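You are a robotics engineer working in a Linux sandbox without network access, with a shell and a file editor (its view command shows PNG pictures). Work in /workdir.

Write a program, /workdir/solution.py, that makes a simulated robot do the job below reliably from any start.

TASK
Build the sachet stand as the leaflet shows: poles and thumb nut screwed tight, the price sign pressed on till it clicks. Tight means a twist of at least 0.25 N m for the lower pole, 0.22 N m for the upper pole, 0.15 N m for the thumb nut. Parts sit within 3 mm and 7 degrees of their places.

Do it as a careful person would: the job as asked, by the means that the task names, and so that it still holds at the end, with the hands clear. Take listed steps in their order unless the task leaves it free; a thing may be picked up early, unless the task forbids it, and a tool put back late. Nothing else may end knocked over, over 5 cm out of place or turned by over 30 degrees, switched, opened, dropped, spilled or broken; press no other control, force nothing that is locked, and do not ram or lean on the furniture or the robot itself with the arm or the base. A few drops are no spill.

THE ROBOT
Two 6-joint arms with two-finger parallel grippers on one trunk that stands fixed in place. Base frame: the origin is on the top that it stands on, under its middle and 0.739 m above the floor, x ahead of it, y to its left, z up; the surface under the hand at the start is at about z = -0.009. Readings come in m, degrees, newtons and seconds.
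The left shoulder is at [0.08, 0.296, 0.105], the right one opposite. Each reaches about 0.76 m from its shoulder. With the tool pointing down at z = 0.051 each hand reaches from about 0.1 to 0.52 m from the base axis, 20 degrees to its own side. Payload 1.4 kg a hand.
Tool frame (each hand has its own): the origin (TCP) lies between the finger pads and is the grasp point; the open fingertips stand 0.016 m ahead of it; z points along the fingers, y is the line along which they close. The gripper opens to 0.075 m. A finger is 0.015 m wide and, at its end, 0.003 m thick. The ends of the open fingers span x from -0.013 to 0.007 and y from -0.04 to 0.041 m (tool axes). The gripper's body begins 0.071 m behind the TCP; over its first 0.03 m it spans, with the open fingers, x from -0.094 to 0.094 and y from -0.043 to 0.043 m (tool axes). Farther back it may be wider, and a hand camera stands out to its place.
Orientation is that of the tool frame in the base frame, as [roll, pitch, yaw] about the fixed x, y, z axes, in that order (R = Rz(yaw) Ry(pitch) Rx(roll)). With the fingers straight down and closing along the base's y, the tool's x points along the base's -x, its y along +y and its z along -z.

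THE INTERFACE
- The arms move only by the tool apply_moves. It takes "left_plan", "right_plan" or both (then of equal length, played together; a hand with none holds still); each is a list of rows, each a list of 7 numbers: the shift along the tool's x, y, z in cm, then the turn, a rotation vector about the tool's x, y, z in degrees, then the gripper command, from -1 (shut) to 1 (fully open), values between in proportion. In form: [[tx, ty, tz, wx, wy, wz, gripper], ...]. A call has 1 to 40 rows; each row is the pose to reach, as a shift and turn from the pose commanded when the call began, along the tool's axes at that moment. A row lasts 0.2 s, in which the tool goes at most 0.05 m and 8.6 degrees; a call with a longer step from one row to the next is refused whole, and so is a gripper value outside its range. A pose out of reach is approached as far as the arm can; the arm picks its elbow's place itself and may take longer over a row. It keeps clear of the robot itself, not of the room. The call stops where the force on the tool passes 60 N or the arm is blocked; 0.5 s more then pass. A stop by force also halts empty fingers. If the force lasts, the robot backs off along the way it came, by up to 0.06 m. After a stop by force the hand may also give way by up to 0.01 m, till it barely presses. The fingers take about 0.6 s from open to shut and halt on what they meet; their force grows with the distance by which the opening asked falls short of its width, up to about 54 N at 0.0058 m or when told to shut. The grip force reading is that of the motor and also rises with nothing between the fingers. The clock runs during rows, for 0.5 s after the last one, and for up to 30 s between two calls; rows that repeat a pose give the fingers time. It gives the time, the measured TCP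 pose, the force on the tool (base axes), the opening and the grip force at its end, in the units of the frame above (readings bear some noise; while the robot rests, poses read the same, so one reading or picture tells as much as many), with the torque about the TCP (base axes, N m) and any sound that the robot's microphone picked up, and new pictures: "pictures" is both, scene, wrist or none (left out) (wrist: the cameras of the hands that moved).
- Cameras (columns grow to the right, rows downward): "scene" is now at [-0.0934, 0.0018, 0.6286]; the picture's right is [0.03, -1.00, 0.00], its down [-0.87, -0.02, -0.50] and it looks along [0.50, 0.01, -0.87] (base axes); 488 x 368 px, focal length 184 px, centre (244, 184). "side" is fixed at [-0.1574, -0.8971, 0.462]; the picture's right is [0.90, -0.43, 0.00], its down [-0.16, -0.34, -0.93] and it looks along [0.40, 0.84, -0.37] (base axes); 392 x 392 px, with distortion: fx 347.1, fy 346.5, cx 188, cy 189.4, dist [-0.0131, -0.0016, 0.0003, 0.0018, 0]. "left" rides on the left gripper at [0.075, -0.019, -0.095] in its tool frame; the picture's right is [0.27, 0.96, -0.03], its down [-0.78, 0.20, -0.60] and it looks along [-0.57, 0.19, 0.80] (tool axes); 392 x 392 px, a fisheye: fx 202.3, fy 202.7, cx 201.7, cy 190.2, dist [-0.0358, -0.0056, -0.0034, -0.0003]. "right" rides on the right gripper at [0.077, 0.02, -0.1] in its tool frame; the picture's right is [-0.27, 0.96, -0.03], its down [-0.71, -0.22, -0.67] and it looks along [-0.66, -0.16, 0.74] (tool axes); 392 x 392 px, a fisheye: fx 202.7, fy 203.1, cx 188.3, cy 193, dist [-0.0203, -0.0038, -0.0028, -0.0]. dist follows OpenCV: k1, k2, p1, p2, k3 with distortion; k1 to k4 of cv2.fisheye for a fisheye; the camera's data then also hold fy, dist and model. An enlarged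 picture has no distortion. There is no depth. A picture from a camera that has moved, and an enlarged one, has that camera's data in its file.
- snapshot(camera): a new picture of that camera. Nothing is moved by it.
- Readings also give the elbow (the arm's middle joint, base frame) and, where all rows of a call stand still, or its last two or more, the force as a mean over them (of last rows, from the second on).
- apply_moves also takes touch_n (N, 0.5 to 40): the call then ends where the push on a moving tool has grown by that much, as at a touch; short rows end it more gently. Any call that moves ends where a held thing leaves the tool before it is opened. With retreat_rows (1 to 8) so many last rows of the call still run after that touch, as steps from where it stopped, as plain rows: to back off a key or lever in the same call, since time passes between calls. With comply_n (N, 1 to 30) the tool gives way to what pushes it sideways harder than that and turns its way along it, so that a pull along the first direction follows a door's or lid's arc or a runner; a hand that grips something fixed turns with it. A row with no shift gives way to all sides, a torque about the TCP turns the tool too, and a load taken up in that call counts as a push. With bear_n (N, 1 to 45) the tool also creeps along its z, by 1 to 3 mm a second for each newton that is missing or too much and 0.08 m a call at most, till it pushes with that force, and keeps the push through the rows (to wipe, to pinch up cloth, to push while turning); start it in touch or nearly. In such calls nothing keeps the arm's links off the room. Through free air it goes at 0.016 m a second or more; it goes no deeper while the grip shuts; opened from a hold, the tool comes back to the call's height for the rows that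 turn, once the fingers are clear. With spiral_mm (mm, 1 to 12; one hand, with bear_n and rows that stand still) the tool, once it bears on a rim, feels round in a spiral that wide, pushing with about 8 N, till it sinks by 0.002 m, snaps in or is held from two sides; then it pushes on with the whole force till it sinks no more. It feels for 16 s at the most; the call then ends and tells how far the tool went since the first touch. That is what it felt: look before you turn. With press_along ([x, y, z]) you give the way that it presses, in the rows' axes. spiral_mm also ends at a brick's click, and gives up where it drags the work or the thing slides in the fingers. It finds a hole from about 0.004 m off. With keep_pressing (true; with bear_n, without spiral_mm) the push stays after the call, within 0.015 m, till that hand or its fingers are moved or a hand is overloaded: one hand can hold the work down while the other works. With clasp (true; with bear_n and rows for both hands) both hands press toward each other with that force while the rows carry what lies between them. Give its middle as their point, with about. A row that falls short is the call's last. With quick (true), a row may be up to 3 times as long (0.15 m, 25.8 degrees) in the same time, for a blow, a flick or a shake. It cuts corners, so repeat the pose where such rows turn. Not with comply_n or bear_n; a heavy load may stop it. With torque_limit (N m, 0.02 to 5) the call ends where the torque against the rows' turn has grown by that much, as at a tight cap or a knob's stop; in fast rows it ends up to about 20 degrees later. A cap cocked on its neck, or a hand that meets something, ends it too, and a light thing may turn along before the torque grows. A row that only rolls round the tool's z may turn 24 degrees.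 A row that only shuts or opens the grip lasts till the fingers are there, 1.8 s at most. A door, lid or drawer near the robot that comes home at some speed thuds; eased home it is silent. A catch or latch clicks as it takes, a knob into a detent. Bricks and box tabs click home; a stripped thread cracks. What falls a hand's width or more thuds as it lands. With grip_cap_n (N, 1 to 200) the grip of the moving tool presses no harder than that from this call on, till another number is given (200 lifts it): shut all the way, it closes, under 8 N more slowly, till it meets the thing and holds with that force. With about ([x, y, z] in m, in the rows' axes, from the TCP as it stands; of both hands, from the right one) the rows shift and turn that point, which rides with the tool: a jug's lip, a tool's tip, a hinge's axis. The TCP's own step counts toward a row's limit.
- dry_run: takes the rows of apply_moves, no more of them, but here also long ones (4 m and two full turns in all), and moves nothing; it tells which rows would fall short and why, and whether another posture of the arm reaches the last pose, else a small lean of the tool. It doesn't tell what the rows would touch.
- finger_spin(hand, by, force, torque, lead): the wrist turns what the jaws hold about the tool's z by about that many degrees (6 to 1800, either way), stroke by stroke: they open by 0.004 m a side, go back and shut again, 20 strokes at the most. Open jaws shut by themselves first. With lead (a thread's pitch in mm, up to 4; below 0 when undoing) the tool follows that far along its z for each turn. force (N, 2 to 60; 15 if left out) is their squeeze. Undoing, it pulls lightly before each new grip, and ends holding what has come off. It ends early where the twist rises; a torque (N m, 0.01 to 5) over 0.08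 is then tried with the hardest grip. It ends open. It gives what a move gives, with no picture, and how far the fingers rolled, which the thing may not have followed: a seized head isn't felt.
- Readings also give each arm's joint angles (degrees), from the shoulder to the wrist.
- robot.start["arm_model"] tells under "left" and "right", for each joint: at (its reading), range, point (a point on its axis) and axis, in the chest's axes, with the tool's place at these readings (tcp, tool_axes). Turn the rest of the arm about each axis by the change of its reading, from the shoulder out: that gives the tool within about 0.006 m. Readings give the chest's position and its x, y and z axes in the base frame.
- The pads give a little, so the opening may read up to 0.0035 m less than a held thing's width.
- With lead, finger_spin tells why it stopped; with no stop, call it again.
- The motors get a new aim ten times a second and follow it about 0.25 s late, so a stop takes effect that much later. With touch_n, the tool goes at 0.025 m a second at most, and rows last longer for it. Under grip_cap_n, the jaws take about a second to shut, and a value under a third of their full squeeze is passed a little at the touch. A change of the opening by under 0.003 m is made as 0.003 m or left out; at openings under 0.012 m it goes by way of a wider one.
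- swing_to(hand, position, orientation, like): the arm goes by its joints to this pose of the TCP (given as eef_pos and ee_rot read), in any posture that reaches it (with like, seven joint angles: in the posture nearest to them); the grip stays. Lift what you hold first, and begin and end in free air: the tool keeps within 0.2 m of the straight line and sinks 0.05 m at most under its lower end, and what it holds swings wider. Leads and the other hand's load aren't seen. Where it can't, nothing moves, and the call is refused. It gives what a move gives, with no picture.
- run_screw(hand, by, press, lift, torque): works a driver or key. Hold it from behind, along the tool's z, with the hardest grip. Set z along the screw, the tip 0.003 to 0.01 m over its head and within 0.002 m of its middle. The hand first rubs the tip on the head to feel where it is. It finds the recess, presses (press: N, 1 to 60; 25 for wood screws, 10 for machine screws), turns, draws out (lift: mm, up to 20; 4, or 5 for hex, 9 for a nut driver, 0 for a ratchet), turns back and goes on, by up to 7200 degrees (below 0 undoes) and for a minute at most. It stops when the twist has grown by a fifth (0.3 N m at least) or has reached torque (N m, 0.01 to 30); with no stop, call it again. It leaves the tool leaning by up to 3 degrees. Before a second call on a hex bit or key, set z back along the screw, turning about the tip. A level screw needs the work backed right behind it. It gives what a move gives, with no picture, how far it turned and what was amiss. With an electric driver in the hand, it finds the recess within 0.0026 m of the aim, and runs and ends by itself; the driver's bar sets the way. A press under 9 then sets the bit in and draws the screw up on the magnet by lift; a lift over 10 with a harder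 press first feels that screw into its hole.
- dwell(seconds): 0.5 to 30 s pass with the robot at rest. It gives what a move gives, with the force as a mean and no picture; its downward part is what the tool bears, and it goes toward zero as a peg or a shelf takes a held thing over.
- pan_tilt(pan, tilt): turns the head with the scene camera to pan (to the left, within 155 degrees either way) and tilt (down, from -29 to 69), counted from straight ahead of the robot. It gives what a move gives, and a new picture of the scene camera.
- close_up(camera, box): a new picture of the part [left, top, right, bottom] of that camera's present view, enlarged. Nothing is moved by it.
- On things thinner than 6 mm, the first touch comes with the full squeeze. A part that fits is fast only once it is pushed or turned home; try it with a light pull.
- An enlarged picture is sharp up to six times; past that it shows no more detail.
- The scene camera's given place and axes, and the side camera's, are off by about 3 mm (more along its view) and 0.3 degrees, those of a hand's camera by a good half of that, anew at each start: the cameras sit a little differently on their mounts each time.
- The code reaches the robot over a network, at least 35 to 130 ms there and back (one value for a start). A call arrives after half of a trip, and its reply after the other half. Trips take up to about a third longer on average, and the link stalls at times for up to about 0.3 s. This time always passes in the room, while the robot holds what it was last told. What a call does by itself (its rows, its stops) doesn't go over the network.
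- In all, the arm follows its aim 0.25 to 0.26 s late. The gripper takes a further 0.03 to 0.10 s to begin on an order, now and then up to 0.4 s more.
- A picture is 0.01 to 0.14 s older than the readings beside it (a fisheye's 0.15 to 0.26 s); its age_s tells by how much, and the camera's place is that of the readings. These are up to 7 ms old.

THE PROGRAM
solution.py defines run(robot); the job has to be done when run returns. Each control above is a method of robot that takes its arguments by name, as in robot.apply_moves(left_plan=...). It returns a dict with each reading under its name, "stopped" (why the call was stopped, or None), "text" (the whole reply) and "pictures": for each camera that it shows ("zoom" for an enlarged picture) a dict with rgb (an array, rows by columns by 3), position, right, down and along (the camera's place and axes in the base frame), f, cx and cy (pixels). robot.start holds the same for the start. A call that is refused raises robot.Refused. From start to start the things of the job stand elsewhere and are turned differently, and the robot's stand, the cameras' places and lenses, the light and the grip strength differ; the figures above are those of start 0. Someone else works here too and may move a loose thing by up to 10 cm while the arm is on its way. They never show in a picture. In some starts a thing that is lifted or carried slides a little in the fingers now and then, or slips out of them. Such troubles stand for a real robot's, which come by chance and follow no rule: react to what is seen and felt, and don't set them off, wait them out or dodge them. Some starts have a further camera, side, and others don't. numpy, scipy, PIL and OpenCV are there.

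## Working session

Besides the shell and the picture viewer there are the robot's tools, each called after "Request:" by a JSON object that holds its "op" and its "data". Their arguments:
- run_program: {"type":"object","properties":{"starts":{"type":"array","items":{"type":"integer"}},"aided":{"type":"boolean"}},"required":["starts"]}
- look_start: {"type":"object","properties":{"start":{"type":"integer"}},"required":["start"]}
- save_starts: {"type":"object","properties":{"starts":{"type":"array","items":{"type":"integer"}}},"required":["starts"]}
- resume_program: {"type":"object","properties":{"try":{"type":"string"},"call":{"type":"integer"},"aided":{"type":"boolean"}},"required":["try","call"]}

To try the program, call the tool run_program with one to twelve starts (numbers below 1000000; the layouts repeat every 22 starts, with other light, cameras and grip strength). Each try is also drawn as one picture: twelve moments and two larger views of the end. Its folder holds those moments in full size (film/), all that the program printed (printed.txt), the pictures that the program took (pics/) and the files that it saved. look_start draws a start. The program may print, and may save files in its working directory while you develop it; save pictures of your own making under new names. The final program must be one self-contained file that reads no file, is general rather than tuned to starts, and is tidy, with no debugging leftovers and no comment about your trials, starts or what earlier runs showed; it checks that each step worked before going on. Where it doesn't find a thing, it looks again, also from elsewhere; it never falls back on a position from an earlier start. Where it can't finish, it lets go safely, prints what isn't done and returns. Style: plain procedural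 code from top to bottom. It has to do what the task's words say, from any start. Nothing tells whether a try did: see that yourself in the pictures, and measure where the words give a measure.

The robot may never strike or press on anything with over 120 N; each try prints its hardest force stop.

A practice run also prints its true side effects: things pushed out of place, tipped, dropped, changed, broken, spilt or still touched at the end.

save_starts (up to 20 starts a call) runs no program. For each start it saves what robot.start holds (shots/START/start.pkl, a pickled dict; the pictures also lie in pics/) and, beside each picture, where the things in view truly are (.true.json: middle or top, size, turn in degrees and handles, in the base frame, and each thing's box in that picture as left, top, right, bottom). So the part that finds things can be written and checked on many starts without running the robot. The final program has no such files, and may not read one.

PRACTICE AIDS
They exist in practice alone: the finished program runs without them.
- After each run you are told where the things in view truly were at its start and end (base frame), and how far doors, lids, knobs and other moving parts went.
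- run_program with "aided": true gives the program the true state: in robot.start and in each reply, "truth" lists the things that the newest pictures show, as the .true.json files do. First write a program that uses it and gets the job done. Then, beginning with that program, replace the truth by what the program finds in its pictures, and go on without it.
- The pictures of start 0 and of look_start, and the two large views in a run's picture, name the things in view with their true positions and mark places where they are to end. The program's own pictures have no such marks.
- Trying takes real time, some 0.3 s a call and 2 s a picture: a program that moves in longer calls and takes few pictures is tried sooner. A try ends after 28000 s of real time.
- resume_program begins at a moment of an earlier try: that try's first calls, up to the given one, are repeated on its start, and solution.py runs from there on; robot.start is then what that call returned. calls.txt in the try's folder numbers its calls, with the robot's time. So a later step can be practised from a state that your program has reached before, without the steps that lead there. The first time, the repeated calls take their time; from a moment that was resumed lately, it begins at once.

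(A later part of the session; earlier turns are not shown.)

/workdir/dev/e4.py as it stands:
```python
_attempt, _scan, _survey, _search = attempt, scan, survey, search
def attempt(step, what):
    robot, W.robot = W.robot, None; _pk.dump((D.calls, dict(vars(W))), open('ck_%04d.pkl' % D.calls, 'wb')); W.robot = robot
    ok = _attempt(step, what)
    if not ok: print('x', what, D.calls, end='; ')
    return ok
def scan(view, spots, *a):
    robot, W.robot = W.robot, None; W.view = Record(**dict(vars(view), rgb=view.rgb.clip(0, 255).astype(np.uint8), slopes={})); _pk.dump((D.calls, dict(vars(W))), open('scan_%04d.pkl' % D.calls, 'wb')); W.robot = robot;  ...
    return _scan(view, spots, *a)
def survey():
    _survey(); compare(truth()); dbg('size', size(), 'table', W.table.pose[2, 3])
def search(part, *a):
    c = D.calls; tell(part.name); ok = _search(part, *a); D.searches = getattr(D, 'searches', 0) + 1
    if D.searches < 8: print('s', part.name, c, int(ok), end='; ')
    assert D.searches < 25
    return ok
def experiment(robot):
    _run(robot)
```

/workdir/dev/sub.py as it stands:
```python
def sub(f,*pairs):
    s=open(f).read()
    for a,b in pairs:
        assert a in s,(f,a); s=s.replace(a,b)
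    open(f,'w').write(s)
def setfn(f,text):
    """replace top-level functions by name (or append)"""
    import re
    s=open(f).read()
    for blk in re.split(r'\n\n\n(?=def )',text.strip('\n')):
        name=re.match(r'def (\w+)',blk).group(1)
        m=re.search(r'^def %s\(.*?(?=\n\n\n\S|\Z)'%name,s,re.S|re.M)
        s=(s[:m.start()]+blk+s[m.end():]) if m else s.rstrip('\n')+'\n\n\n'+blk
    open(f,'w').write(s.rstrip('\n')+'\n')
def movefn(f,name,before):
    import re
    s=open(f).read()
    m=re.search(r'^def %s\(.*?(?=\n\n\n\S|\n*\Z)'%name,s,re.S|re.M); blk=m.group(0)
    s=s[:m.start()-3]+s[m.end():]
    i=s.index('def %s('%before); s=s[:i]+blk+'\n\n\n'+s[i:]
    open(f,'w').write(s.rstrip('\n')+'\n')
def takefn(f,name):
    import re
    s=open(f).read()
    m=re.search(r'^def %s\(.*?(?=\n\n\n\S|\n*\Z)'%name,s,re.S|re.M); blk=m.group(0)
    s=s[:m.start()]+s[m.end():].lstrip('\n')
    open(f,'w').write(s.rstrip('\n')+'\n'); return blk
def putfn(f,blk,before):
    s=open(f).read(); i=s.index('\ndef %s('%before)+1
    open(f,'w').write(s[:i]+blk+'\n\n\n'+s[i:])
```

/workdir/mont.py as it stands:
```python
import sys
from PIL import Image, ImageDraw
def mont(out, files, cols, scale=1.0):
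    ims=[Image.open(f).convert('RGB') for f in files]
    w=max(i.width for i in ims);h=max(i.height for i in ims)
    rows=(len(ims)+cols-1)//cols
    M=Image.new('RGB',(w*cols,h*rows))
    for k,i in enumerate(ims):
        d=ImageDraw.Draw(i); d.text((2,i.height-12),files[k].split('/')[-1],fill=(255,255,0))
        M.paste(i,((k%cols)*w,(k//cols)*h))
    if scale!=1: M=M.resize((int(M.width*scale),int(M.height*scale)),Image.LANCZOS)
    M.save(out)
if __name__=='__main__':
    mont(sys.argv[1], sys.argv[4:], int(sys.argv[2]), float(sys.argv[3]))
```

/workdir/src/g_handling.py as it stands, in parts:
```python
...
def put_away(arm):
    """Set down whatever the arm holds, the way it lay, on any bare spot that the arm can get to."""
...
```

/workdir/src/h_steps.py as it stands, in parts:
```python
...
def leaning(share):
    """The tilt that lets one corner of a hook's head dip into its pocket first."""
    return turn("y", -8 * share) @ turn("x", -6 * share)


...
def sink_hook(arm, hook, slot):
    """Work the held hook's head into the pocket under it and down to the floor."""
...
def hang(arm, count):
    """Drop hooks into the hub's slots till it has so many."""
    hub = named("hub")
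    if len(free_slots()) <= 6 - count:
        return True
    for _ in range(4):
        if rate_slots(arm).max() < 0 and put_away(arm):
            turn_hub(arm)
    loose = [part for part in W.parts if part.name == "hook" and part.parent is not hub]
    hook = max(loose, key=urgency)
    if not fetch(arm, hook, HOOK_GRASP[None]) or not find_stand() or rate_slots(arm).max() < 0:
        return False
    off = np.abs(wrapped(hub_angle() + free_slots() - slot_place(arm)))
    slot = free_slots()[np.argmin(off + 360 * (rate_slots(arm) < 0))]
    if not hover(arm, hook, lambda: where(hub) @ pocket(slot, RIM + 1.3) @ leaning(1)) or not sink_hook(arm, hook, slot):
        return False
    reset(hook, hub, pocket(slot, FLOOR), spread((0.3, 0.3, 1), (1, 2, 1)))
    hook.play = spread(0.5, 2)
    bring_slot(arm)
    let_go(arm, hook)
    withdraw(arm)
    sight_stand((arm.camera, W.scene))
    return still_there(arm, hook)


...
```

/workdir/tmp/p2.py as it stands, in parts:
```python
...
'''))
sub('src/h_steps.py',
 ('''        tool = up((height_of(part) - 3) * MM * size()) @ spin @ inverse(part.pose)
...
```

```bash
cd /workdir && ./dv 044_start180 700 1000 'HOOK|STEP|PLAN|stopped' 75 | sed 's/HOOK //' | tail -62 | paste - - | cut -c1-150
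```

```text
[769] deeper [-2.57 .73 -8.38 -.14 1.38 -.19]	[775] down [-5.44 .99 1.06 -5.94 -6.48 -.59]
[779] wiggled [-5.16 1.88 3.08 -7.51 -9.01 -.58]	[784] down [-.41 .42 1.2 -6.1 -7.37 -.3]
[788] wiggled [-3.92 -1.81 1.6 -6.94 -6.92 -.76]	[793] down [-.33 .37 1.37 -6.45 -7.26 -.4]
[797] wiggled [-2.69 -.71 1.72 -6.59 -7.06 -.26]	[802] down [-.39 .44 1.85 -6.19 -7.48 -.18]
[806] wiggled [-2.94 -2.53 2.1 -6.88 -7.77 1.52]	[811] down [.2 -.87 1.46 -6.4 -7.34 -.33]
[815] wiggled [-1.78 -1.2 1.89 -6.72 -7.54 1.09]	[820] STEP 5 False
[833] down [.15 -.74 .74 -6.17 -7.4 -.36]	[837] wiggled [-2.64 .64 -1.18 -6.24 -8.05 .45]
[838] level [-2.71 .52 -3.75 .13 .49 -.16]	[839] deeper [-2.74 -.59 -5.64 -.31 .71 -.31]
[840] deeper [-2.68 -.63 -7.06 -.58 1.02 -.21]	[841] deeper [-2.33 .12 -8.81 -.34 .82 -.24]
[842] deeper [-2.48 -.3 -9.77 -.61 1.12 -.14]	[843] deeper [-3.31 1.62 -10.27 -.13 1.21 -.47]
[844] deeper [-3.58 1.04 -10.76 .02 1.22 -.36]	[850] down [-1.82 .17 -.12 -6.13 -7.1 -.55]
[853] wiggled [-4.19 .36 -1.08 -6.39 -7.93 1.99]	[854] level [-3.85 -.89 1.26 -.75 1.26 -.35]
[855] deeper [-4.19 -.27 .79 -.52 1.17 -.38]	[856] deeper [-4.36 -.27 .7 -.51 1.27 -.4]
[857] deeper [-3.74 -.52 1.28 -.51 1.46 -.26]	[862] down [-.72 .57 .55 -6.3 -7.8 -.3]
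[865] wiggled [-2.08 -1.37 1.04 -7.14 -7.76 -4.88]	[869] down [-.9 .17 1.76 -6.53 -7.54 -.34]
[872] wiggled [-1.64 -1.5 1.11 -6.81 -7.5 .3]	[876] down [-.61 -1.68 .55 -6.45 -7.41 -.32]
[879] wiggled [-.23 -1.73 .88 -6.97 -8.77 .22]	[883] down [.95 -1.32 .15 -6.35 -7.74 -.34]
[886] wiggled [-2.63 -1.96 .85 -6.88 -7.64 -2.02]	[890] STEP 5 False
[900] down [-1.12 .69 -0. -6.16 -7.48 -.55]	[903] wiggled [-2.2 -1.98 .28 -6.78 -7.94 -.32]
[907] down [-.75 .41 1.18 -6.17 -7.61 -.36]	[910] wiggled [-1.09 -2.8 .15 -6.53 -7.93 .59]
[915] down [.94 -1.17 -1.36 -6.12 -8.04 -.48]	[918] wiggled [-.92 -1.4 -.13 -7.05 -7.95 -1.21]
[922] down [-.61 .55 .78 -6.07 -7.34 -.37]	[925] wiggled [-1.95 -2.89 -.36 -6.37 -7.22 .73]
[929] down [-.17 -.31 .3 -6.24 -7.57 -.42]	[932] wiggled [-1.78 -2.5 -.56 -6.72 -7.67 -3.09]
[936] down [-.44 -.71 -.86 -6.21 -7.51 -.17]	[939] wiggled [-2.19 -1.47 -.16 -7.17 -8.41 -4.8]
[944] STEP 5 False	[958] down [.31 -1.19 -.58 -6.1 -7.67 -.25]
[961] wiggled [-2.57 -2.31 -.65 -6.48 -7.11 -2.45]	[967] down [-.92 -.42 -1.53 -5.8 -7.54 -.29]
[971] wiggled [-2.43 .69 -2.5 -6.59 -9.41 2.53]	[972] level [-3.85 .21 -.36 -.05 1.34 -.34]
[973] deeper [-3.16 .11 -.91 -.21 1.26 -.44]	[974] deeper [-3.87 1.12 -.85 -.16 1.35 -.51]
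[975] deeper [-3.88 1.42 -5.36 .18 .8 -.49]	[976] deeper [-4.44 1.44 -9.43 .15 .98 -.35]
[977] deeper [-3.29 .97 -14.51 .13 .77 -.54]	[978] deeper [-4.22 .84 -17.75 .14 1.14 -.46]
[990] STEP 5 True	[990] PLAN hook right -.81 False
```

```bash
cd /workdir && ./dv 044_start180 728 768 'HOOK|STEP|PLAN|hook' 85 | sed 's/HOOK //; s/fit //' | paste - - | cut -c1-170 | tail -16;  ./dv 044_start180 798 802 . 100; python mont.py tmp/m.png 4 1 runs/044_start180/fit_0{799,800,801,804}_*.jpg
```

```text
[731] right hook sup .76 sh .70 sur 3 mm [-.4 .2 .6] deg [-1.7 .2 -.4]	[732] scene hook sup .68 sh .75 sur 3 mm [-.3 -.2 -1.3] deg [2.3 1.1 -.3]
[732] STEP 4 True	[732] PLAN hook right -.81 False
[734] scene hook sup .88 sh 1.00 sur 1 mm [.3 -.2 .6] deg [.1 .3 -.2]	[735] scene hook sup .87 sh 1.00 sur 0 mm [0. .1 -.1] deg [-0. -.1 -0.]
[737] right hook sup .74 sh 1.00 sur 4 mm [-1.7 -.6 .4] deg [0. -.2 -.2]	[739] right hook sup .70 sh 1.00 sur 1 mm [.2 -.1 -.2] deg [.1 -.1 -0.]
[745] right hook sup .76 sh .64 sur 1 mm [.1 1.2 .7] deg [-.9 0. .1]	[748] right hook sup .64 sh .34 sur 15 mm [-1.3 -4.7 4.8] deg [2.9 -.6 -.6]
[754] right hook sup .66 sh .38 sur 4 mm [.2 1.5 1.6] deg [-1.8 .4 -.2]	[759] right hook sup .77 sh .40 sur 2 mm [-.1 1.3 1.1] deg [-1.4 -0. -.4]
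[760] down [-1.51 -.05 -1.04 -6.14 -7.59 -.52]	[762] right hook sup .71 sh .47 sur 1 mm [-.1 1.4 .5] deg [-1.5 0. -.1]
[764] wiggled [-2. .16 -1.96 -6.29 -7.15 -1.02]	[765] level [-1.72 .68 -5.9 -0. .3 .04]
[766] deeper [-3.68 1.85 -7.35 .02 1.1 -.43]	[767] deeper [-3.19 1.4 -8.07 -.19 1.12 -.3]
[768] deeper [-2.49 -.35 -8.38 -.33 1.23 -.07]	
[798] mv r 5} t 1465.9 [.3713,-.1198,.2209] F [-1.5,-.8,-2.7] M [.02,.01,.05] w .0061 56.4
[799] fit right hook sup .73 sh .43 sur 0 mm [.1 .3 .4] deg [-.4 .2 .1]
[800] fit right hub sup .70 sh .35 sur 0 mm [.4 .3 .2] deg [.3 .2 .4]
[801] fit scene hub sup .65 sh .36 sur 1 mm [.4 .2 -.1] deg [-.8 .7 0.]
[802] mv r 5} t 1468.1 [.3718,-.1205,.2188] F [1.8,2.2,3.9] M [-.07,-.02,.03] w .0061 57.3
[802] HOOK down [-.39 .44 1.85 -6.19 -7.48 -.18]
```

View /workdir/tmp/m.png

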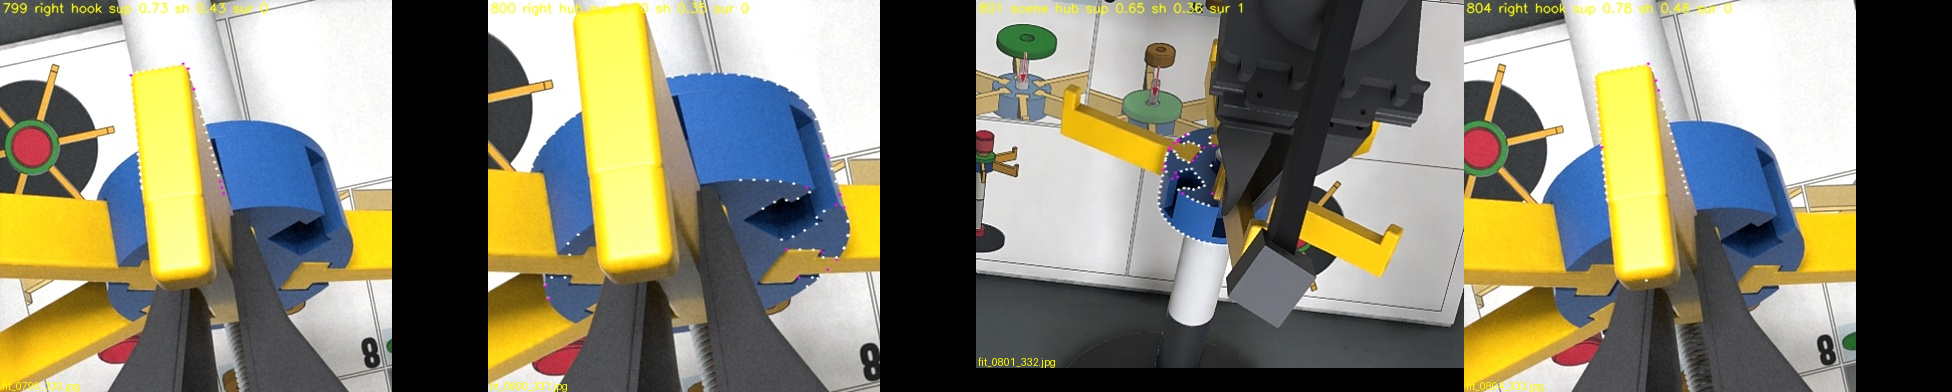

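```bash
cd /workdir && cat > tmp/ed.py <<'E'
import sys; sys.path.insert(0,'dev')
from sub import *
sub('src/h_steps.py',
('''@ leaning(1)) or not sink_hook(arm, hook, slot):
        return False
''','''@ leaning(1)):
        return False
    if not sink_hook(arm, hook, slot):
        put_away(arm)
        return False
'''))
E
python tmp/ed.py; ./build.sh dev/e4.py; rm -rf tmp/src_047; cp -r src tmp/src_047; df -h /workdir | tail -1
```

```text
2446 solution.py
/dev/vda        252G   29G   53G  36% /
```

Request:
{"op": "run_program", "data": {"starts": [196,197,198,199,200,201,202,203,204,205,206,217]}}

```text
start 196: the program ran to its end; ended at 2072 s after 1213 calls; force stops 0; side effects: none; picture: runs/047_start196/film.png
truly, at the start (base frame, m): stand foot middle [0.338, -0.052, 0.014], turned -104.0 degrees; collar middle [0.167, 0.005, -0.001], turned 117.0 degrees; slotted hub middle [0.197, -0.324, 0.003], turned -156.0 degrees; hook arm middle [0.392, 0.113, 0.006], turned 170.0 degrees; hook arm middle [0.264, 0.245, 0.006], turned -9.0 degrees; hook arm middle [0.379, 0.058, 0.006], turned -177.0 degrees; hook arm middle [0.365, 0.216, 0.006], turned -59.0 degrees; hook arm middle [0.068, 0.161, 0.006], turned 162.0 degrees; hook arm middle [0.165, 0.099, 0.006], turned -19.0 degrees; hub cover middle [0.34, -0.25, -0.004], turned -173.0 degrees; lower pole middle [0.25, -0.194, 0.005], turned -146.0 degrees; upper pole middle [0.355, -0.169, 0.058], turned -112.0 degrees; thumb nut middle [0.09, -0.131, -0.002], turned 80.0 degrees; price sign middle [0.395, 0.351, 0.009], turned -148.0 degrees; rosette middle [0.381, -0.457, 0.001], turned -144.0 degrees; rosette middle [0.292, -0.42, 0.001], turned -146.0 degrees
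truly, at the end (base frame, m): stand foot middle [0.339, -0.054, 0.014], turned -121.0 degrees; collar middle [0.338, -0.054, 0.018], turned 38.0 degrees; slotted hub middle [0.339, -0.054, 0.192], turned -114.0 degrees; hook arm middle [0.371, -0.098, 0.198], turned -54.0 degrees; hook arm middle [0.316, -0.104, 0.198], turned -114.0 degrees; hook arm middle [0.306, -0.009, 0.198], turned 126.0 degrees; hook arm middle [0.393, -0.048, 0.198], turned 6.0 degrees; hook arm middle [0.284, -0.06, 0.198], turned -174.0 degrees; hook arm middle [0.361, -0.003, 0.198], turned 66.0 degrees; hub cover middle [0.339, -0.054, 0.208], turned -143.0 degrees; lower pole middle [0.339, -0.054, 0.069], turned -168.0 degrees; upper pole middle [0.339, -0.054, 0.17], turned 169.0 degrees; thumb nut middle [0.339, -0.054, 0.219], turned -118.0 degrees; price sign middle [0.339, -0.054, 0.244], turned 163.0 degrees; rosette middle [0.292, -0.42, 0.001], turned -146.0 degrees; plug-in bulb middle [0.212, -0.438, 0.001], turned -77.0 degrees
s hook 705 1; s hook 740 1; s hook 881 1; The sachet stand is built.
calls 1213 real s 3032

start 197: the program ran to its end; ended at 1936 s after 1119 calls; force stops 0; side effects: none; picture: runs/047_start197/film.png
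truly, at the start (base frame, m): stand foot middle [0.354, 0.086, 0.012], turned -80.0 degrees; collar middle [0.189, 0.389, -0.001], turned 95.0 degrees; slotted hub middle [0.139, -0.215, 0.003], turned 14.0 degrees; hook arm middle [0.171, 0.189, 0.005], turned -152.0 degrees; hook arm middle [0.154, 0.293, 0.005], turned -105.0 degrees; hook arm middle [0.294, 0.21, 0.005], turned -62.0 degrees; hook arm middle [0.386, 0.237, 0.005], turned -69.0 degrees; hook arm middle [0.386, 0.353, 0.005], turned -168.0 degrees; hook arm middle [0.344, 0.448, 0.005], turned 177.0 degrees; hub cover middle [0.469, -0.132, -0.004], turned -117.0 degrees; lower pole middle [0.331, 0.299, 0.004], turned 2.0 degrees; upper pole middle [0.377, -0.137, 0.052], turned -45.0 degrees; thumb nut middle [0.226, -0.177, -0.002], turned -111.0 degrees; price sign middle [0.131, 0.044, 0.008], turned 159.0 degrees; plug-in bulb middle [0.379, -0.285, 0.001], turned -90.0 degrees; rosette middle [0.426, -0.309, 0.001], turned -60.0 degrees
truly, at the end (base frame, m): stand foot middle [0.348, 0.09, 0.012], turned -147.0 degrees; collar middle [0.348, 0.09, 0.016], turned -94.0 degrees; slotted hub middle [0.348, 0.09, 0.172], turned 43.0 degrees; hook arm middle [0.385, 0.123, 0.177], turned 43.0 degrees; hook arm middle [0.338, 0.138, 0.177], turned 103.0 degrees; hook arm middle [0.395, 0.075, 0.177], turned -17.0 degrees; hook arm middle [0.359, 0.042, 0.177], turned -77.0 degrees; hook arm middle [0.301, 0.105, 0.177], turned 162.0 degrees; hook arm middle [0.312, 0.057, 0.177], turned -137.0 degrees; hub cover middle [0.348, 0.09, 0.186], turned -144.0 degrees; lower pole middle [0.348, 0.09, 0.062], turned -91.0 degrees; upper pole middle [0.348, 0.09, 0.151], turned -159.0 degrees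; thumb nut middle [0.348, 0.09, 0.196], turned 132.0 degrees; price sign middle [0.348, 0.09, 0.218], turned -129.0 degrees; plug-in bulb middle [0.233, -0.317, 0.001], turned -61.0 degrees; plug-in bulb middle [0.36, -0.37, 0.001], turned -121.0 degrees
s collar 61 1; s lower pole 190 1; s hook 841 1; The sachet stand is built.
calls 1119 real s 2902

start 198: the program ran to its end; ended at 1949 s after 1113 calls; force stops 0; side effects: none; picture: runs/047_start198/film.png
truly, at the start (base frame, m): stand foot middle [0.367, -0.145, 0.012], turned 101.0 degrees; collar middle [0.339, 0.037, -0.002], turned -59.0 degrees; slotted hub middle [0.352, 0.192, 0.002], turned -12.0 degrees; hook arm middle [0.099, 0.002, 0.004], turned 108.0 degrees; hook arm middle [0.166, -0.24, 0.004], turned -36.0 degrees; hook arm middle [0.249, -0.004, 0.004], turned -110.0 degrees; hook arm middle [0.221, 0.103, 0.004], turned -138.0 degrees; hook arm middle [0.139, -0.024, 0.004], turned -87.0 degrees; hook arm middle [0.466, 0.037, 0.004], turned -115.0 degrees; hub cover middle [0.413, -0.403, -0.005], turned 106.0 degrees; lower pole middle [0.209, -0.133, 0.004], turned -123.0 degrees; upper pole middle [0.492, -0.244, 0.054], turned -118.0 degrees; thumb nut middle [0.262, -0.29, -0.003], turned 159.0 degrees; price sign middle [0.176, -0.353, 0.008], turned 105.0 degrees; rosette middle [0.347, -0.512, 0.0], turned -44.0 degrees; rosette middle [0.428, -0.551, 0.0], turned -125.0 degrees
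truly, at the end (base frame, m): stand foot middle [0.366, -0.145, 0.012], turned 100.0 degrees; collar middle [0.366, -0.145, 0.016], turned -92.0 degrees; slotted hub middle [0.366, -0.145, 0.181], turned -128.0 degrees; hook arm middle [0.347, -0.097, 0.186], turned 112.0 degrees; hook arm middle [0.418, -0.152, 0.186], turned -8.0 degrees; hook arm middle [0.334, -0.186, 0.186], turned -128.0 degrees; hook arm middle [0.386, -0.193, 0.186], turned -68.0 degrees; hook arm middle [0.315, -0.138, 0.186], turned 172.0 degrees; hook arm middle [0.398, -0.104, 0.186], turned 52.0 degrees; hub cover middle [0.366, -0.145, 0.196], turned 149.0 degrees; lower pole middle [0.366, -0.145, 0.065], turned 14.0 degrees; upper pole middle [0.366, -0.145, 0.159], turned 35.0 degrees; thumb nut middle [0.366, -0.145, 0.206], turned -170.0 degrees; price sign middle [0.366, -0.145, 0.229], turned 172.0 degrees; plug-in bulb middle [0.164, -0.479, 0.001], turned -46.0 degrees; plug-in bulb middle [0.213, -0.498, 0.001], turned -106.0 degrees
s sign 58 1; s hook 781 1; s hook 818 1; The sachet stand is built.
calls 1113 real s 2997

start 199: the program ran to its end; ended at 2349 s after 1219 calls; force stops 0; side effects: none; picture: runs/047_start199/film.png
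truly, at the start (base frame, m): stand foot middle [0.356, -0.074, 0.021], turned -109.0 degrees; collar middle [0.266, -0.25, 0.007], turned 112.0 degrees; slotted hub middle [0.125, -0.102, 0.011], turned -50.0 degrees; hook arm middle [0.185, 0.233, 0.013], turned -139.0 degrees; hook arm middle [0.253, -0.006, 0.013], turned -112.0 degrees; hook arm middle [0.471, -0.119, 0.013], turned -94.0 degrees; hook arm middle [0.419, 0.125, 0.013], turned -54.0 degrees; hook arm middle [0.468, 0.135, 0.013], turned 105.0 degrees; hook arm middle [0.336, 0.178, 0.013], turned -99.0 degrees; hub cover middle [0.35, -0.327, 0.004], turned -42.0 degrees; lower pole middle [0.279, 0.189, 0.012], turned -79.0 degrees; upper pole middle [0.494, -0.227, 0.064], turned -125.0 degrees; thumb nut middle [0.18, 0.108, 0.006], turned 137.0 degrees; price sign middle [0.265, 0.101, 0.016], turned -103.0 degrees; rosette middle [0.423, -0.403, 0.008], turned -97.0 degrees; rosette middle [0.349, -0.422, 0.008], turned -113.0 degrees
truly, at the end (base frame, m): stand foot middle [0.356, -0.074, 0.021], turned -111.0 degrees; collar middle [0.356, -0.075, 0.025], turned 128.0 degrees; slotted hub middle [0.356, -0.074, 0.193], turned 123.0 degrees; hook arm middle [0.327, -0.029, 0.199], turned 123.0 degrees; hook arm middle [0.303, -0.076, 0.199], turned -177.0 degrees; hook arm middle [0.38, -0.026, 0.199], turned 63.0 degrees; hook arm middle [0.332, -0.121, 0.199], turned -117.0 degrees; hook arm middle [0.409, -0.071, 0.199], turned 3.0 degrees; hook arm middle [0.385, -0.119, 0.199], turned -57.0 degrees; hub cover middle [0.356, -0.074, 0.209], turned -12.0 degrees; lower pole middle [0.356, -0.074, 0.075], turned -61.0 degrees; upper pole middle [0.356, -0.074, 0.172], turned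 56.0 degrees; thumb nut middle [0.356, -0.074, 0.22], turned 83.0 degrees; price sign middle [0.356, -0.074, 0.243], turned -134.0 degrees; plug-in bulb middle [0.276, -0.426, 0.008], turned -112.0 degrees; rosette middle [0.349, -0.422, 0.008], turned -113.0 degrees
s cover 942 1; The sachet stand is built.
calls 1219 real s 3765

start 200: the program ran to its end; ended at 2316 s after 1229 calls; force stops 0; side effects: none; picture: runs/047_start200/film.png
truly, at the start (base frame, m): stand foot middle [0.371, 0.047, 0.012], turned -172.0 degrees; collar middle [0.151, 0.058, -0.002], turned 178.0 degrees; slotted hub middle [0.162, -0.141, 0.002], turned 58.0 degrees; hook arm middle [0.354, 0.425, 0.004], turned -123.0 degrees; hook arm middle [0.456, 0.203, 0.004], turned -83.0 degrees; hook arm middle [0.186, 0.465, 0.004], turned 78.0 degrees; hook arm middle [0.088, 0.146, 0.004], turned -147.0 degrees; hook arm middle [0.481, 0.333, 0.004], turned 88.0 degrees; hook arm middle [0.234, 0.256, 0.004], turned 121.0 degrees; hub cover middle [0.348, -0.164, -0.005], turned -125.0 degrees; lower pole middle [0.298, 0.254, 0.004], turned 91.0 degrees; upper pole middle [0.446, -0.1, 0.055], turned -101.0 degrees; thumb nut middle [0.368, 0.271, -0.003], turned 95.0 degrees; price sign middle [0.165, 0.384, 0.008], turned 168.0 degrees; rosette middle [0.329, -0.27, -0.001], turned -77.0 degrees; rosette middle [0.418, -0.366, -0.001], turned -63.0 degrees
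truly, at the end (base frame, m): stand foot middle [0.423, 0.084, 0.012], turned 122.0 degrees; collar middle [0.423, 0.084, 0.016], turned 143.0 degrees; slotted hub middle [0.423, 0.083, 0.184], turned 51.0 degrees; hook arm middle [0.404, 0.133, 0.19], turned 111.0 degrees; hook arm middle [0.442, 0.034, 0.19], turned -69.0 degrees; hook arm middle [0.37, 0.092, 0.19], turned 171.0 degrees; hook arm middle [0.456, 0.125, 0.19], turned 51.0 degrees; hook arm middle [0.475, 0.075, 0.19], turned -9.0 degrees; hook arm middle [0.389, 0.042, 0.19], turned -129.0 degrees; hub cover middle [0.422, 0.084, 0.199], turned -90.0 degrees; lower pole middle [0.423, 0.084, 0.066], turned 2.0 degrees; upper pole middle [0.423, 0.084, 0.162], turned -179.0 degrees; thumb nut middle [0.423, 0.084, 0.21], turned -113.0 degrees; price sign middle [0.423, 0.084, 0.234], turned 125.0 degrees; plug-in bulb middle [0.299, -0.354, -0.001], turned -67.0 degrees; plug-in bulb middle [0.261, -0.303, -0.001], turned -84.0 degrees
s sign 57 1; x collar 119; s foot 122 1; The sachet stand is built.
calls 1229 real s 3659

start 201: the program ran to its end; ended at 1808 s after 1047 calls; force stops 0; side effects: none; picture: runs/047_start201/film.png
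truly, at the start (base frame, m): stand foot middle [0.332, 0.036, 0.019], turned -105.0 degrees; collar middle [0.309, -0.144, 0.006], turned 61.0 degrees; slotted hub middle [0.454, 0.003, 0.01], turned -74.0 degrees; hook arm middle [0.481, 0.215, 0.012], turned -41.0 degrees; hook arm middle [0.119, 0.01, 0.012], turned -37.0 degrees; hook arm middle [0.475, 0.152, 0.012], turned -171.0 degrees; hook arm middle [0.509, 0.384, 0.012], turned -112.0 degrees; hook arm middle [0.269, -0.272, 0.012], turned 78.0 degrees; hook arm middle [0.127, 0.279, 0.012], turned 76.0 degrees; hub cover middle [0.18, -0.091, 0.003], turned 179.0 degrees; lower pole middle [0.328, 0.356, 0.011], turned -124.0 degrees; upper pole middle [0.396, -0.136, 0.061], turned -145.0 degrees; thumb nut middle [0.175, 0.056, 0.005], turned -174.0 degrees; price sign middle [0.256, 0.152, 0.015], turned 84.0 degrees; rosette middle [0.405, -0.412, 0.007], turned -71.0 degrees; rosette middle [0.304, -0.375, 0.007], turned -83.0 degrees
truly, at the end (base frame, m): stand foot middle [0.328, 0.036, 0.019], turned -114.0 degrees; collar middle [0.328, 0.036, 0.023], turned 65.0 degrees; slotted hub middle [0.328, 0.036, 0.188], turned -138.0 degrees; hook arm middle [0.338, -0.015, 0.193], turned -78.0 degrees; hook arm middle [0.278, 0.052, 0.193], turned 162.0 degrees; hook arm middle [0.289, 0.002, 0.193], turned -138.0 degrees; hook arm middle [0.367, 0.071, 0.193], turned 42.0 degrees; hook arm middle [0.377, 0.02, 0.193], turned -18.0 degrees; hook arm middle [0.318, 0.087, 0.193], turned 102.0 degrees; hub cover middle [0.328, 0.036, 0.203], turned -164.0 degrees; lower pole middle [0.328, 0.036, 0.072], turned 14.0 degrees; upper pole middle [0.328, 0.036, 0.167], turned 81.0 degrees;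 thumb nut middle [0.328, 0.036, 0.214], turned 50.0 degrees; price sign middle [0.328, 0.036, 0.236], turned 104.0 degrees; plug-in bulb middle [0.232, -0.369, 0.007], turned -128.0 degrees; rosette middle [0.304, -0.375, 0.007], turned -83.0 degrees
s hook 55 1; x 5 700; s hook 748 1; The sachet stand is built.
calls 1047 real s 2751

start 202: the program ran to its end; ended at 1928 s after 1133 calls; force stops 0; side effects: none; picture: runs/047_start202/film.png
truly, at the start (base frame, m): stand foot middle [0.419, -0.12, 0.021], turned -100.0 degrees; collar middle [0.379, -0.434, 0.007], turned 12.0 degrees; slotted hub middle [0.204, -0.366, 0.011], turned -137.0 degrees; hook arm middle [0.286, -0.089, 0.013], turned -143.0 degrees; hook arm middle [0.138, 0.137, 0.013], turned -122.0 degrees; hook arm middle [0.209, -0.013, 0.013], turned 45.0 degrees; hook arm middle [0.441, 0.246, 0.013], turned -58.0 degrees; hook arm middle [0.321, 0.022, 0.013], turned 141.0 degrees; hook arm middle [0.51, 0.135, 0.013], turned 81.0 degrees; hub cover middle [0.416, 0.041, 0.004], turned -80.0 degrees; lower pole middle [0.272, -0.259, 0.012], turned 12.0 degrees; upper pole middle [0.365, -0.276, 0.062], turned -97.0 degrees; thumb nut middle [0.177, -0.172, 0.006], turned 108.0 degrees; price sign middle [0.416, 0.133, 0.016], turned 130.0 degrees; rosette middle [0.306, -0.471, 0.008], turned -130.0 degrees; rosette middle [0.413, -0.513, 0.008], turned -77.0 degrees
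truly, at the end (base frame, m): stand foot middle [0.415, -0.117, 0.021], turned -111.0 degrees; collar middle [0.416, -0.117, 0.024], turned 51.0 degrees; slotted hub middle [0.415, -0.118, 0.187], turned 126.0 degrees; hook arm middle [0.364, -0.123, 0.193], turned -174.0 degrees; hook arm middle [0.436, -0.07, 0.193], turned 66.0 degrees; hook arm middle [0.446, -0.159, 0.193], turned -54.0 degrees; hook arm middle [0.467, -0.112, 0.193], turned 6.0 degrees; hook arm middle [0.394, -0.165, 0.193], turned -114.0 degrees; hook arm middle [0.385, -0.076, 0.193], turned 126.0 degrees; hub cover middle [0.415, -0.118, 0.202], turned -57.0 degrees; lower pole middle [0.415, -0.117, 0.072], turned 107.0 degrees; upper pole middle [0.415, -0.117, 0.166], turned -67.0 degrees; thumb nut middle [0.415, -0.117, 0.213], turned -59.0 degrees; price sign middle [0.415, -0.117, 0.235], turned 101.0 degrees; plug-in bulb middle [0.205, -0.442, 0.009], turned -75.0 degrees; plug-in bulb middle [0.242, -0.454, 0.009], turned -75.0 degrees
s hub 61 1; s lower pole 136 1; The sachet stand is built.
calls 1133 real s 3099

start 203: the program ran to its end; ended at 2324 s after 1399 calls; force stops 0; side effects: none; picture: runs/047_start203/film.png
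truly, at the start (base frame, m): stand foot middle [0.407, 0.215, 0.019], turned -123.0 degrees; collar middle [0.464, 0.496, 0.004], turned 82.0 degrees; slotted hub middle [0.36, 0.56, 0.008], turned -62.0 degrees; hook arm middle [0.242, 0.278, 0.011], turned -126.0 degrees; hook arm middle [0.12, 0.435, 0.011], turned 14.0 degrees; hook arm middle [0.191, 0.483, 0.011], turned 104.0 degrees; hook arm middle [0.273, 0.361, 0.011], turned 160.0 degrees; hook arm middle [0.243, 0.576, 0.011], turned 145.0 degrees; hook arm middle [0.487, 0.411, 0.011], turned -7.0 degrees; hub cover middle [0.24, 0.028, 0.001], turned -170.0 degrees; lower pole middle [0.542, -0.029, 0.01], turned 138.0 degrees; upper pole middle [0.41, 0.03, 0.064], turned -90.0 degrees; thumb nut middle [0.337, 0.014, 0.003], turned -51.0 degrees; price sign middle [0.251, 0.168, 0.014], turned -49.0 degrees; rosette middle [0.416, -0.289, 0.005], turned -75.0 degrees; rosette middle [0.48, -0.256, 0.005], turned -74.0 degrees
truly, at the end (base frame, m): stand foot middle [0.392, 0.155, 0.019], turned -132.0 degrees; collar middle [0.391, 0.155, 0.023], turned 13.0 degrees; slotted hub middle [0.392, 0.155, 0.2], turned -148.0 degrees; hook arm middle [0.343, 0.182, 0.206], turned 152.0 degrees; hook arm middle [0.442, 0.129, 0.206], turned -28.0 degrees; hook arm middle [0.44, 0.185, 0.206], turned 32.0 degrees; hook arm middle [0.394, 0.099, 0.206], turned -88.0 degrees; hook arm middle [0.391, 0.211, 0.206], turned 92.0 degrees; hook arm middle [0.345, 0.125, 0.206], turned -148.0 degrees; hub cover middle [0.392, 0.155, 0.216], turned -130.0 degrees; lower pole middle [0.392, 0.155, 0.075], turned 109.0 degrees; upper pole middle [0.392, 0.155, 0.177], turned 153.0 degrees; thumb nut middle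 [0.392, 0.155, 0.228], turned -97.0 degrees; price sign middle [0.392, 0.155, 0.253], turned -90.0 degrees; plug-in bulb middle [0.241, -0.279, 0.005], turned -73.0 degrees; rosette middle [0.313, -0.249, 0.005], turned -68.0 degrees
s hub 60 1; s hook 71 1; s hook 93 1; s foot 142 1; s lower pole 189 1; x 5 835; x 5 899; x 6 1074; x 6 1103; The sachet stand is built.
calls 1399 real s 3475

start 204: the program ran to its end; ended at 2586 s after 1558 calls; force stops 0; side effects: none; picture: runs/047_start204/film.png
truly, at the start (base frame, m): stand foot middle [0.353, -0.087, 0.013], turned 174.0 degrees; collar middle [0.466, 0.035, -0.001], turned -162.0 degrees; slotted hub middle [0.168, -0.355, 0.003], turned 28.0 degrees; hook arm middle [0.165, 0.036, 0.005], turned 169.0 degrees; hook arm middle [0.204, -0.039, 0.005], turned 69.0 degrees; hook arm middle [0.452, -0.192, 0.005], turned -76.0 degrees; hook arm middle [0.179, 0.149, 0.005], turned 54.0 degrees; hook arm middle [0.324, 0.369, 0.005], turned -85.0 degrees; hook arm middle [0.361, 0.083, 0.005], turned -72.0 degrees; hub cover middle [0.221, -0.208, -0.005], turned 27.0 degrees; lower pole middle [0.437, 0.177, 0.004], turned 137.0 degrees; upper pole middle [0.368, -0.227, 0.059], turned -92.0 degrees; thumb nut middle [0.283, 0.107, -0.003], turned 143.0 degrees; price sign middle [0.517, 0.229, 0.009], turned -167.0 degrees; rosette middle [0.419, -0.432, -0.001], turned -60.0 degrees; rosette middle [0.254, -0.433, -0.001], turned -112.0 degrees
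truly, at the end (base frame, m): stand foot middle [0.353, -0.087, 0.013], turned 171.0 degrees; collar middle [0.353, -0.087, 0.018], turned 146.0 degrees; slotted hub middle [0.353, -0.087, 0.195], turned -56.0 degrees; hook arm middle [0.409, -0.083, 0.201], turned 5.0 degrees; hook arm middle [0.297, -0.092, 0.201], turned -175.0 degrees; hook arm middle [0.378, -0.037, 0.201], turned 64.0 degrees; hook arm middle [0.329, -0.138, 0.201], turned -116.0 degrees; hook arm middle [0.321, -0.041, 0.201], turned 124.0 degrees; hook arm middle [0.385, -0.134, 0.201], turned -56.0 degrees; hub cover middle [0.353, -0.087, 0.211], turned -11.0 degrees; lower pole middle [0.353, -0.087, 0.07], turned 150.0 degrees; upper pole middle [0.353, -0.087, 0.172], turned -160.0 degrees; thumb nut middle [0.353, -0.087, 0.223], turned -110.0 degrees; price sign middle [0.353, -0.087, 0.247], turned -157.0 degrees; rosette middle [0.254, -0.433, -0.001], turned -112.0 degrees; plug-in bulb middle [0.179, -0.423, 0.0], turned -99.0 degrees
s hub 61 1; s lower pole 194 1; s lower pole 229 1; s lower pole 272 1; s lower pole 318 1; s lower pole 361 1; s lower pole 406 1; x lower pole 522; The sachet stand is built.
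calls 1558 real s 3729

start 205: the program ran to its end; ended at 2272 s after 1464 calls; force stops 1, the hardest at 66 N; side effects: none; picture: runs/047_start205/film.png
truly, at the start (base frame, m): stand foot middle [0.359, 0.176, 0.013], turned 102.0 degrees; collar middle [0.422, 0.326, -0.001], turned -143.0 degrees; slotted hub middle [0.203, -0.013, 0.003], turned -167.0 degrees; hook arm middle [0.213, 0.136, 0.005], turned 148.0 degrees; hook arm middle [0.499, -0.07, 0.005], turned -92.0 degrees; hook arm middle [0.371, 0.433, 0.005], turned 83.0 degrees; hook arm middle [0.424, 0.476, 0.005], turned 128.0 degrees; hook arm middle [0.156, 0.222, 0.005], turned 155.0 degrees; hook arm middle [0.087, 0.46, 0.005], turned -22.0 degrees; hub cover middle [0.372, -0.142, -0.004], turned 43.0 degrees; lower pole middle [0.325, 0.306, 0.005], turned -38.0 degrees; upper pole middle [0.44, 0.01, 0.058], turned -50.0 degrees; thumb nut middle [0.371, -0.023, -0.002], turned -79.0 degrees; price sign middle [0.44, 0.576, 0.009], turned 141.0 degrees; rosette middle [0.451, -0.269, 0.0], turned -99.0 degrees; rosette middle [0.408, -0.352, 0.0], turned -146.0 degrees
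truly, at the end (base frame, m): stand foot middle [0.36, 0.172, 0.013], turned 96.0 degrees; collar middle [0.36, 0.171, 0.018], turned -178.0 degrees; slotted hub middle [0.36, 0.171, 0.19], turned -177.0 degrees; hook arm middle [0.39, 0.125, 0.196], turned -57.0 degrees; hook arm middle [0.415, 0.174, 0.196], turned 3.0 degrees; hook arm middle [0.335, 0.122, 0.196], turned -117.0 degrees; hook arm middle [0.306, 0.169, 0.196], turned -177.0 degrees; hook arm middle [0.331, 0.217, 0.196], turned 123.0 degrees; hook arm middle [0.386, 0.22, 0.196], turned 63.0 degrees; hub cover middle [0.361, 0.171, 0.206], turned 67.0 degrees; lower pole middle [0.36, 0.172, 0.068], turned 29.0 degrees; upper pole middle [0.36, 0.172, 0.168], turned 132.0 degrees; thumb nut middle [0.36, 0.172, 0.217], turned -176.0 degrees; price sign middle [0.36, 0.172, 0.241], turned 82.0 degrees; plug-in bulb middle [0.295, -0.304, 0.001], turned -139.0 degrees; plug-in bulb middle [0.224, -0.314, 0.001], turned -46.0 degrees
s collar 67 1; s hook 730 1; x 4 812; x 6 1009; x 6 1050; x 6 1121; x 6 1197; The sachet stand is built.
calls 1464 real s 3421

start 206: the program ran to its end; ended at 1936 s after 1160 calls; force stops 1, the hardest at 93 N; side effects: none; picture: runs/047_start206/film.png
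truly, at the start (base frame, m): stand foot middle [0.383, 0.069, 0.018], turned -68.0 degrees; collar middle [0.1, -0.164, 0.004], turned 142.0 degrees; slotted hub middle [0.233, -0.299, 0.008], turned -40.0 degrees; hook arm middle [0.105, 0.033, 0.01], turned -129.0 degrees; hook arm middle [0.195, 0.074, 0.01], turned 163.0 degrees; hook arm middle [0.234, 0.03, 0.01], turned 6.0 degrees; hook arm middle [0.15, 0.188, 0.01], turned -13.0 degrees; hook arm middle [0.16, 0.273, 0.01], turned -149.0 degrees; hook arm middle [0.321, 0.216, 0.01], turned -124.0 degrees; hub cover middle [0.363, -0.294, 0.0], turned 93.0 degrees; lower pole middle [0.249, -0.142, 0.009], turned -152.0 degrees; upper pole middle [0.363, -0.153, 0.063], turned -102.0 degrees; thumb nut middle [0.464, 0.215, 0.003], turned -129.0 degrees; price sign middle [0.276, 0.356, 0.013], turned 178.0 degrees; rosette middle [0.456, -0.359, 0.005], turned -140.0 degrees; rosette middle [0.375, -0.393, 0.005], turned -64.0 degrees
truly, at the end (base frame, m): stand foot middle [0.383, 0.07, 0.018], turned -71.0 degrees; collar middle [0.383, 0.07, 0.022], turned -151.0 degrees; slotted hub middle [0.383, 0.069, 0.196], turned -69.0 degrees; hook arm middle [0.403, 0.018, 0.202], turned -69.0 degrees; hook arm middle [0.348, 0.027, 0.202], turned -129.0 degrees; hook arm middle [0.438, 0.06, 0.202], turned -9.0 degrees; hook arm middle [0.329, 0.078, 0.202], turned 171.0 degrees; hook arm middle [0.419, 0.112, 0.202], turned 50.0 degrees; hook arm middle [0.364, 0.121, 0.202], turned 111.0 degrees; hub cover middle [0.384, 0.07, 0.212], turned 107.0 degrees; lower pole middle [0.383, 0.07, 0.074], turned 79.0 degrees; upper pole middle [0.383, 0.07, 0.174], turned 50.0 degrees; thumb nut middle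 [0.383, 0.07, 0.223], turned 63.0 degrees; price sign middle [0.383, 0.07, 0.247], turned 98.0 degrees; plug-in bulb middle [0.243, -0.36, 0.006], turned -118.0 degrees; plug-in bulb middle [0.313, -0.389, 0.006], turned -49.0 degrees
s hook 431 1; x 4 727; The sachet stand is built.
calls 1160 real s 3029

start 217: the program ran to its end; ended at 2137 s after 1390 calls; force stops 0; side effects: none; picture: runs/047_start217/film.png
truly, at the start (base frame, m): stand foot middle [0.36, 0.056, 0.012], turned -115.0 degrees; collar middle [0.087, -0.09, -0.002], turned 2.0 degrees; slotted hub middle [0.136, 0.066, 0.002], turned 100.0 degrees; hook arm middle [0.173, 0.187, 0.004], turned 15.0 degrees; hook arm middle [0.141, 0.341, 0.004], turned -95.0 degrees; hook arm middle [0.384, 0.461, 0.004], turned 111.0 degrees; hook arm middle [0.238, 0.269, 0.004], turned -14.0 degrees; hook arm middle [0.333, -0.197, 0.004], turned 100.0 degrees; hook arm middle [0.49, 0.262, 0.004], turned 92.0 degrees; hub cover middle [0.214, -0.21, -0.005], turned -16.0 degrees; lower pole middle [0.45, 0.297, 0.003], turned 99.0 degrees; upper pole middle [0.396, -0.094, 0.053], turned -63.0 degrees; thumb nut middle [0.447, 0.136, -0.003], turned -111.0 degrees; price sign middle [0.402, 0.288, 0.007], turned 102.0 degrees; rosette middle [0.361, -0.294, -0.001], turned -99.0 degrees; rosette middle [0.423, -0.253, -0.001], turned -91.0 degrees
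truly, at the end (base frame, m): stand foot middle [0.355, 0.059, 0.012], turned -156.0 degrees; collar middle [0.355, 0.059, 0.016], turned -34.0 degrees; slotted hub middle [0.355, 0.059, 0.178], turned 157.0 degrees; hook arm middle [0.362, 0.008, 0.183], turned -83.0 degrees; hook arm middle [0.11, 0.317, 0.004], turned -89.0 degrees; hook arm middle [0.402, 0.039, 0.183], turned -23.0 degrees; hook arm middle [0.307, 0.078, 0.183], turned 157.0 degrees; hook arm middle [0.314, 0.028, 0.183], turned -143.0 degrees; hook arm middle [0.396, 0.09, 0.183], turned 37.0 degrees; hub cover middle [0.214, -0.21, -0.005], turned -16.0 degrees; lower pole middle [0.355, 0.059, 0.064], turned -85.0 degrees; upper pole middle [0.355, 0.059, 0.157], turned 144.0 degrees; thumb nut middle [0.447, 0.136, -0.003], turned -111.0 degrees; price sign middle [0.407, 0.288, 0.007], turned 100.0 degrees; plug-in bulb middle [0.288, -0.341, 0.0], turned -148.0 degrees; plug-in bulb middle [0.24, -0.298, 0.0], turned -78.0 degrees
s hook 60 1; s collar 99 1; s hook 766 1; s hook 870 1; s hook 917 1; s hook 959 1; x 6 993; s hook 993 1; x 6 1047; x 6 1142; x 6 1195; x 6 1291; x 6 1387; Not done: hook 6
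Not done: cover
Not done: nut
Not done: sign
calls 1390 real s 2952
```

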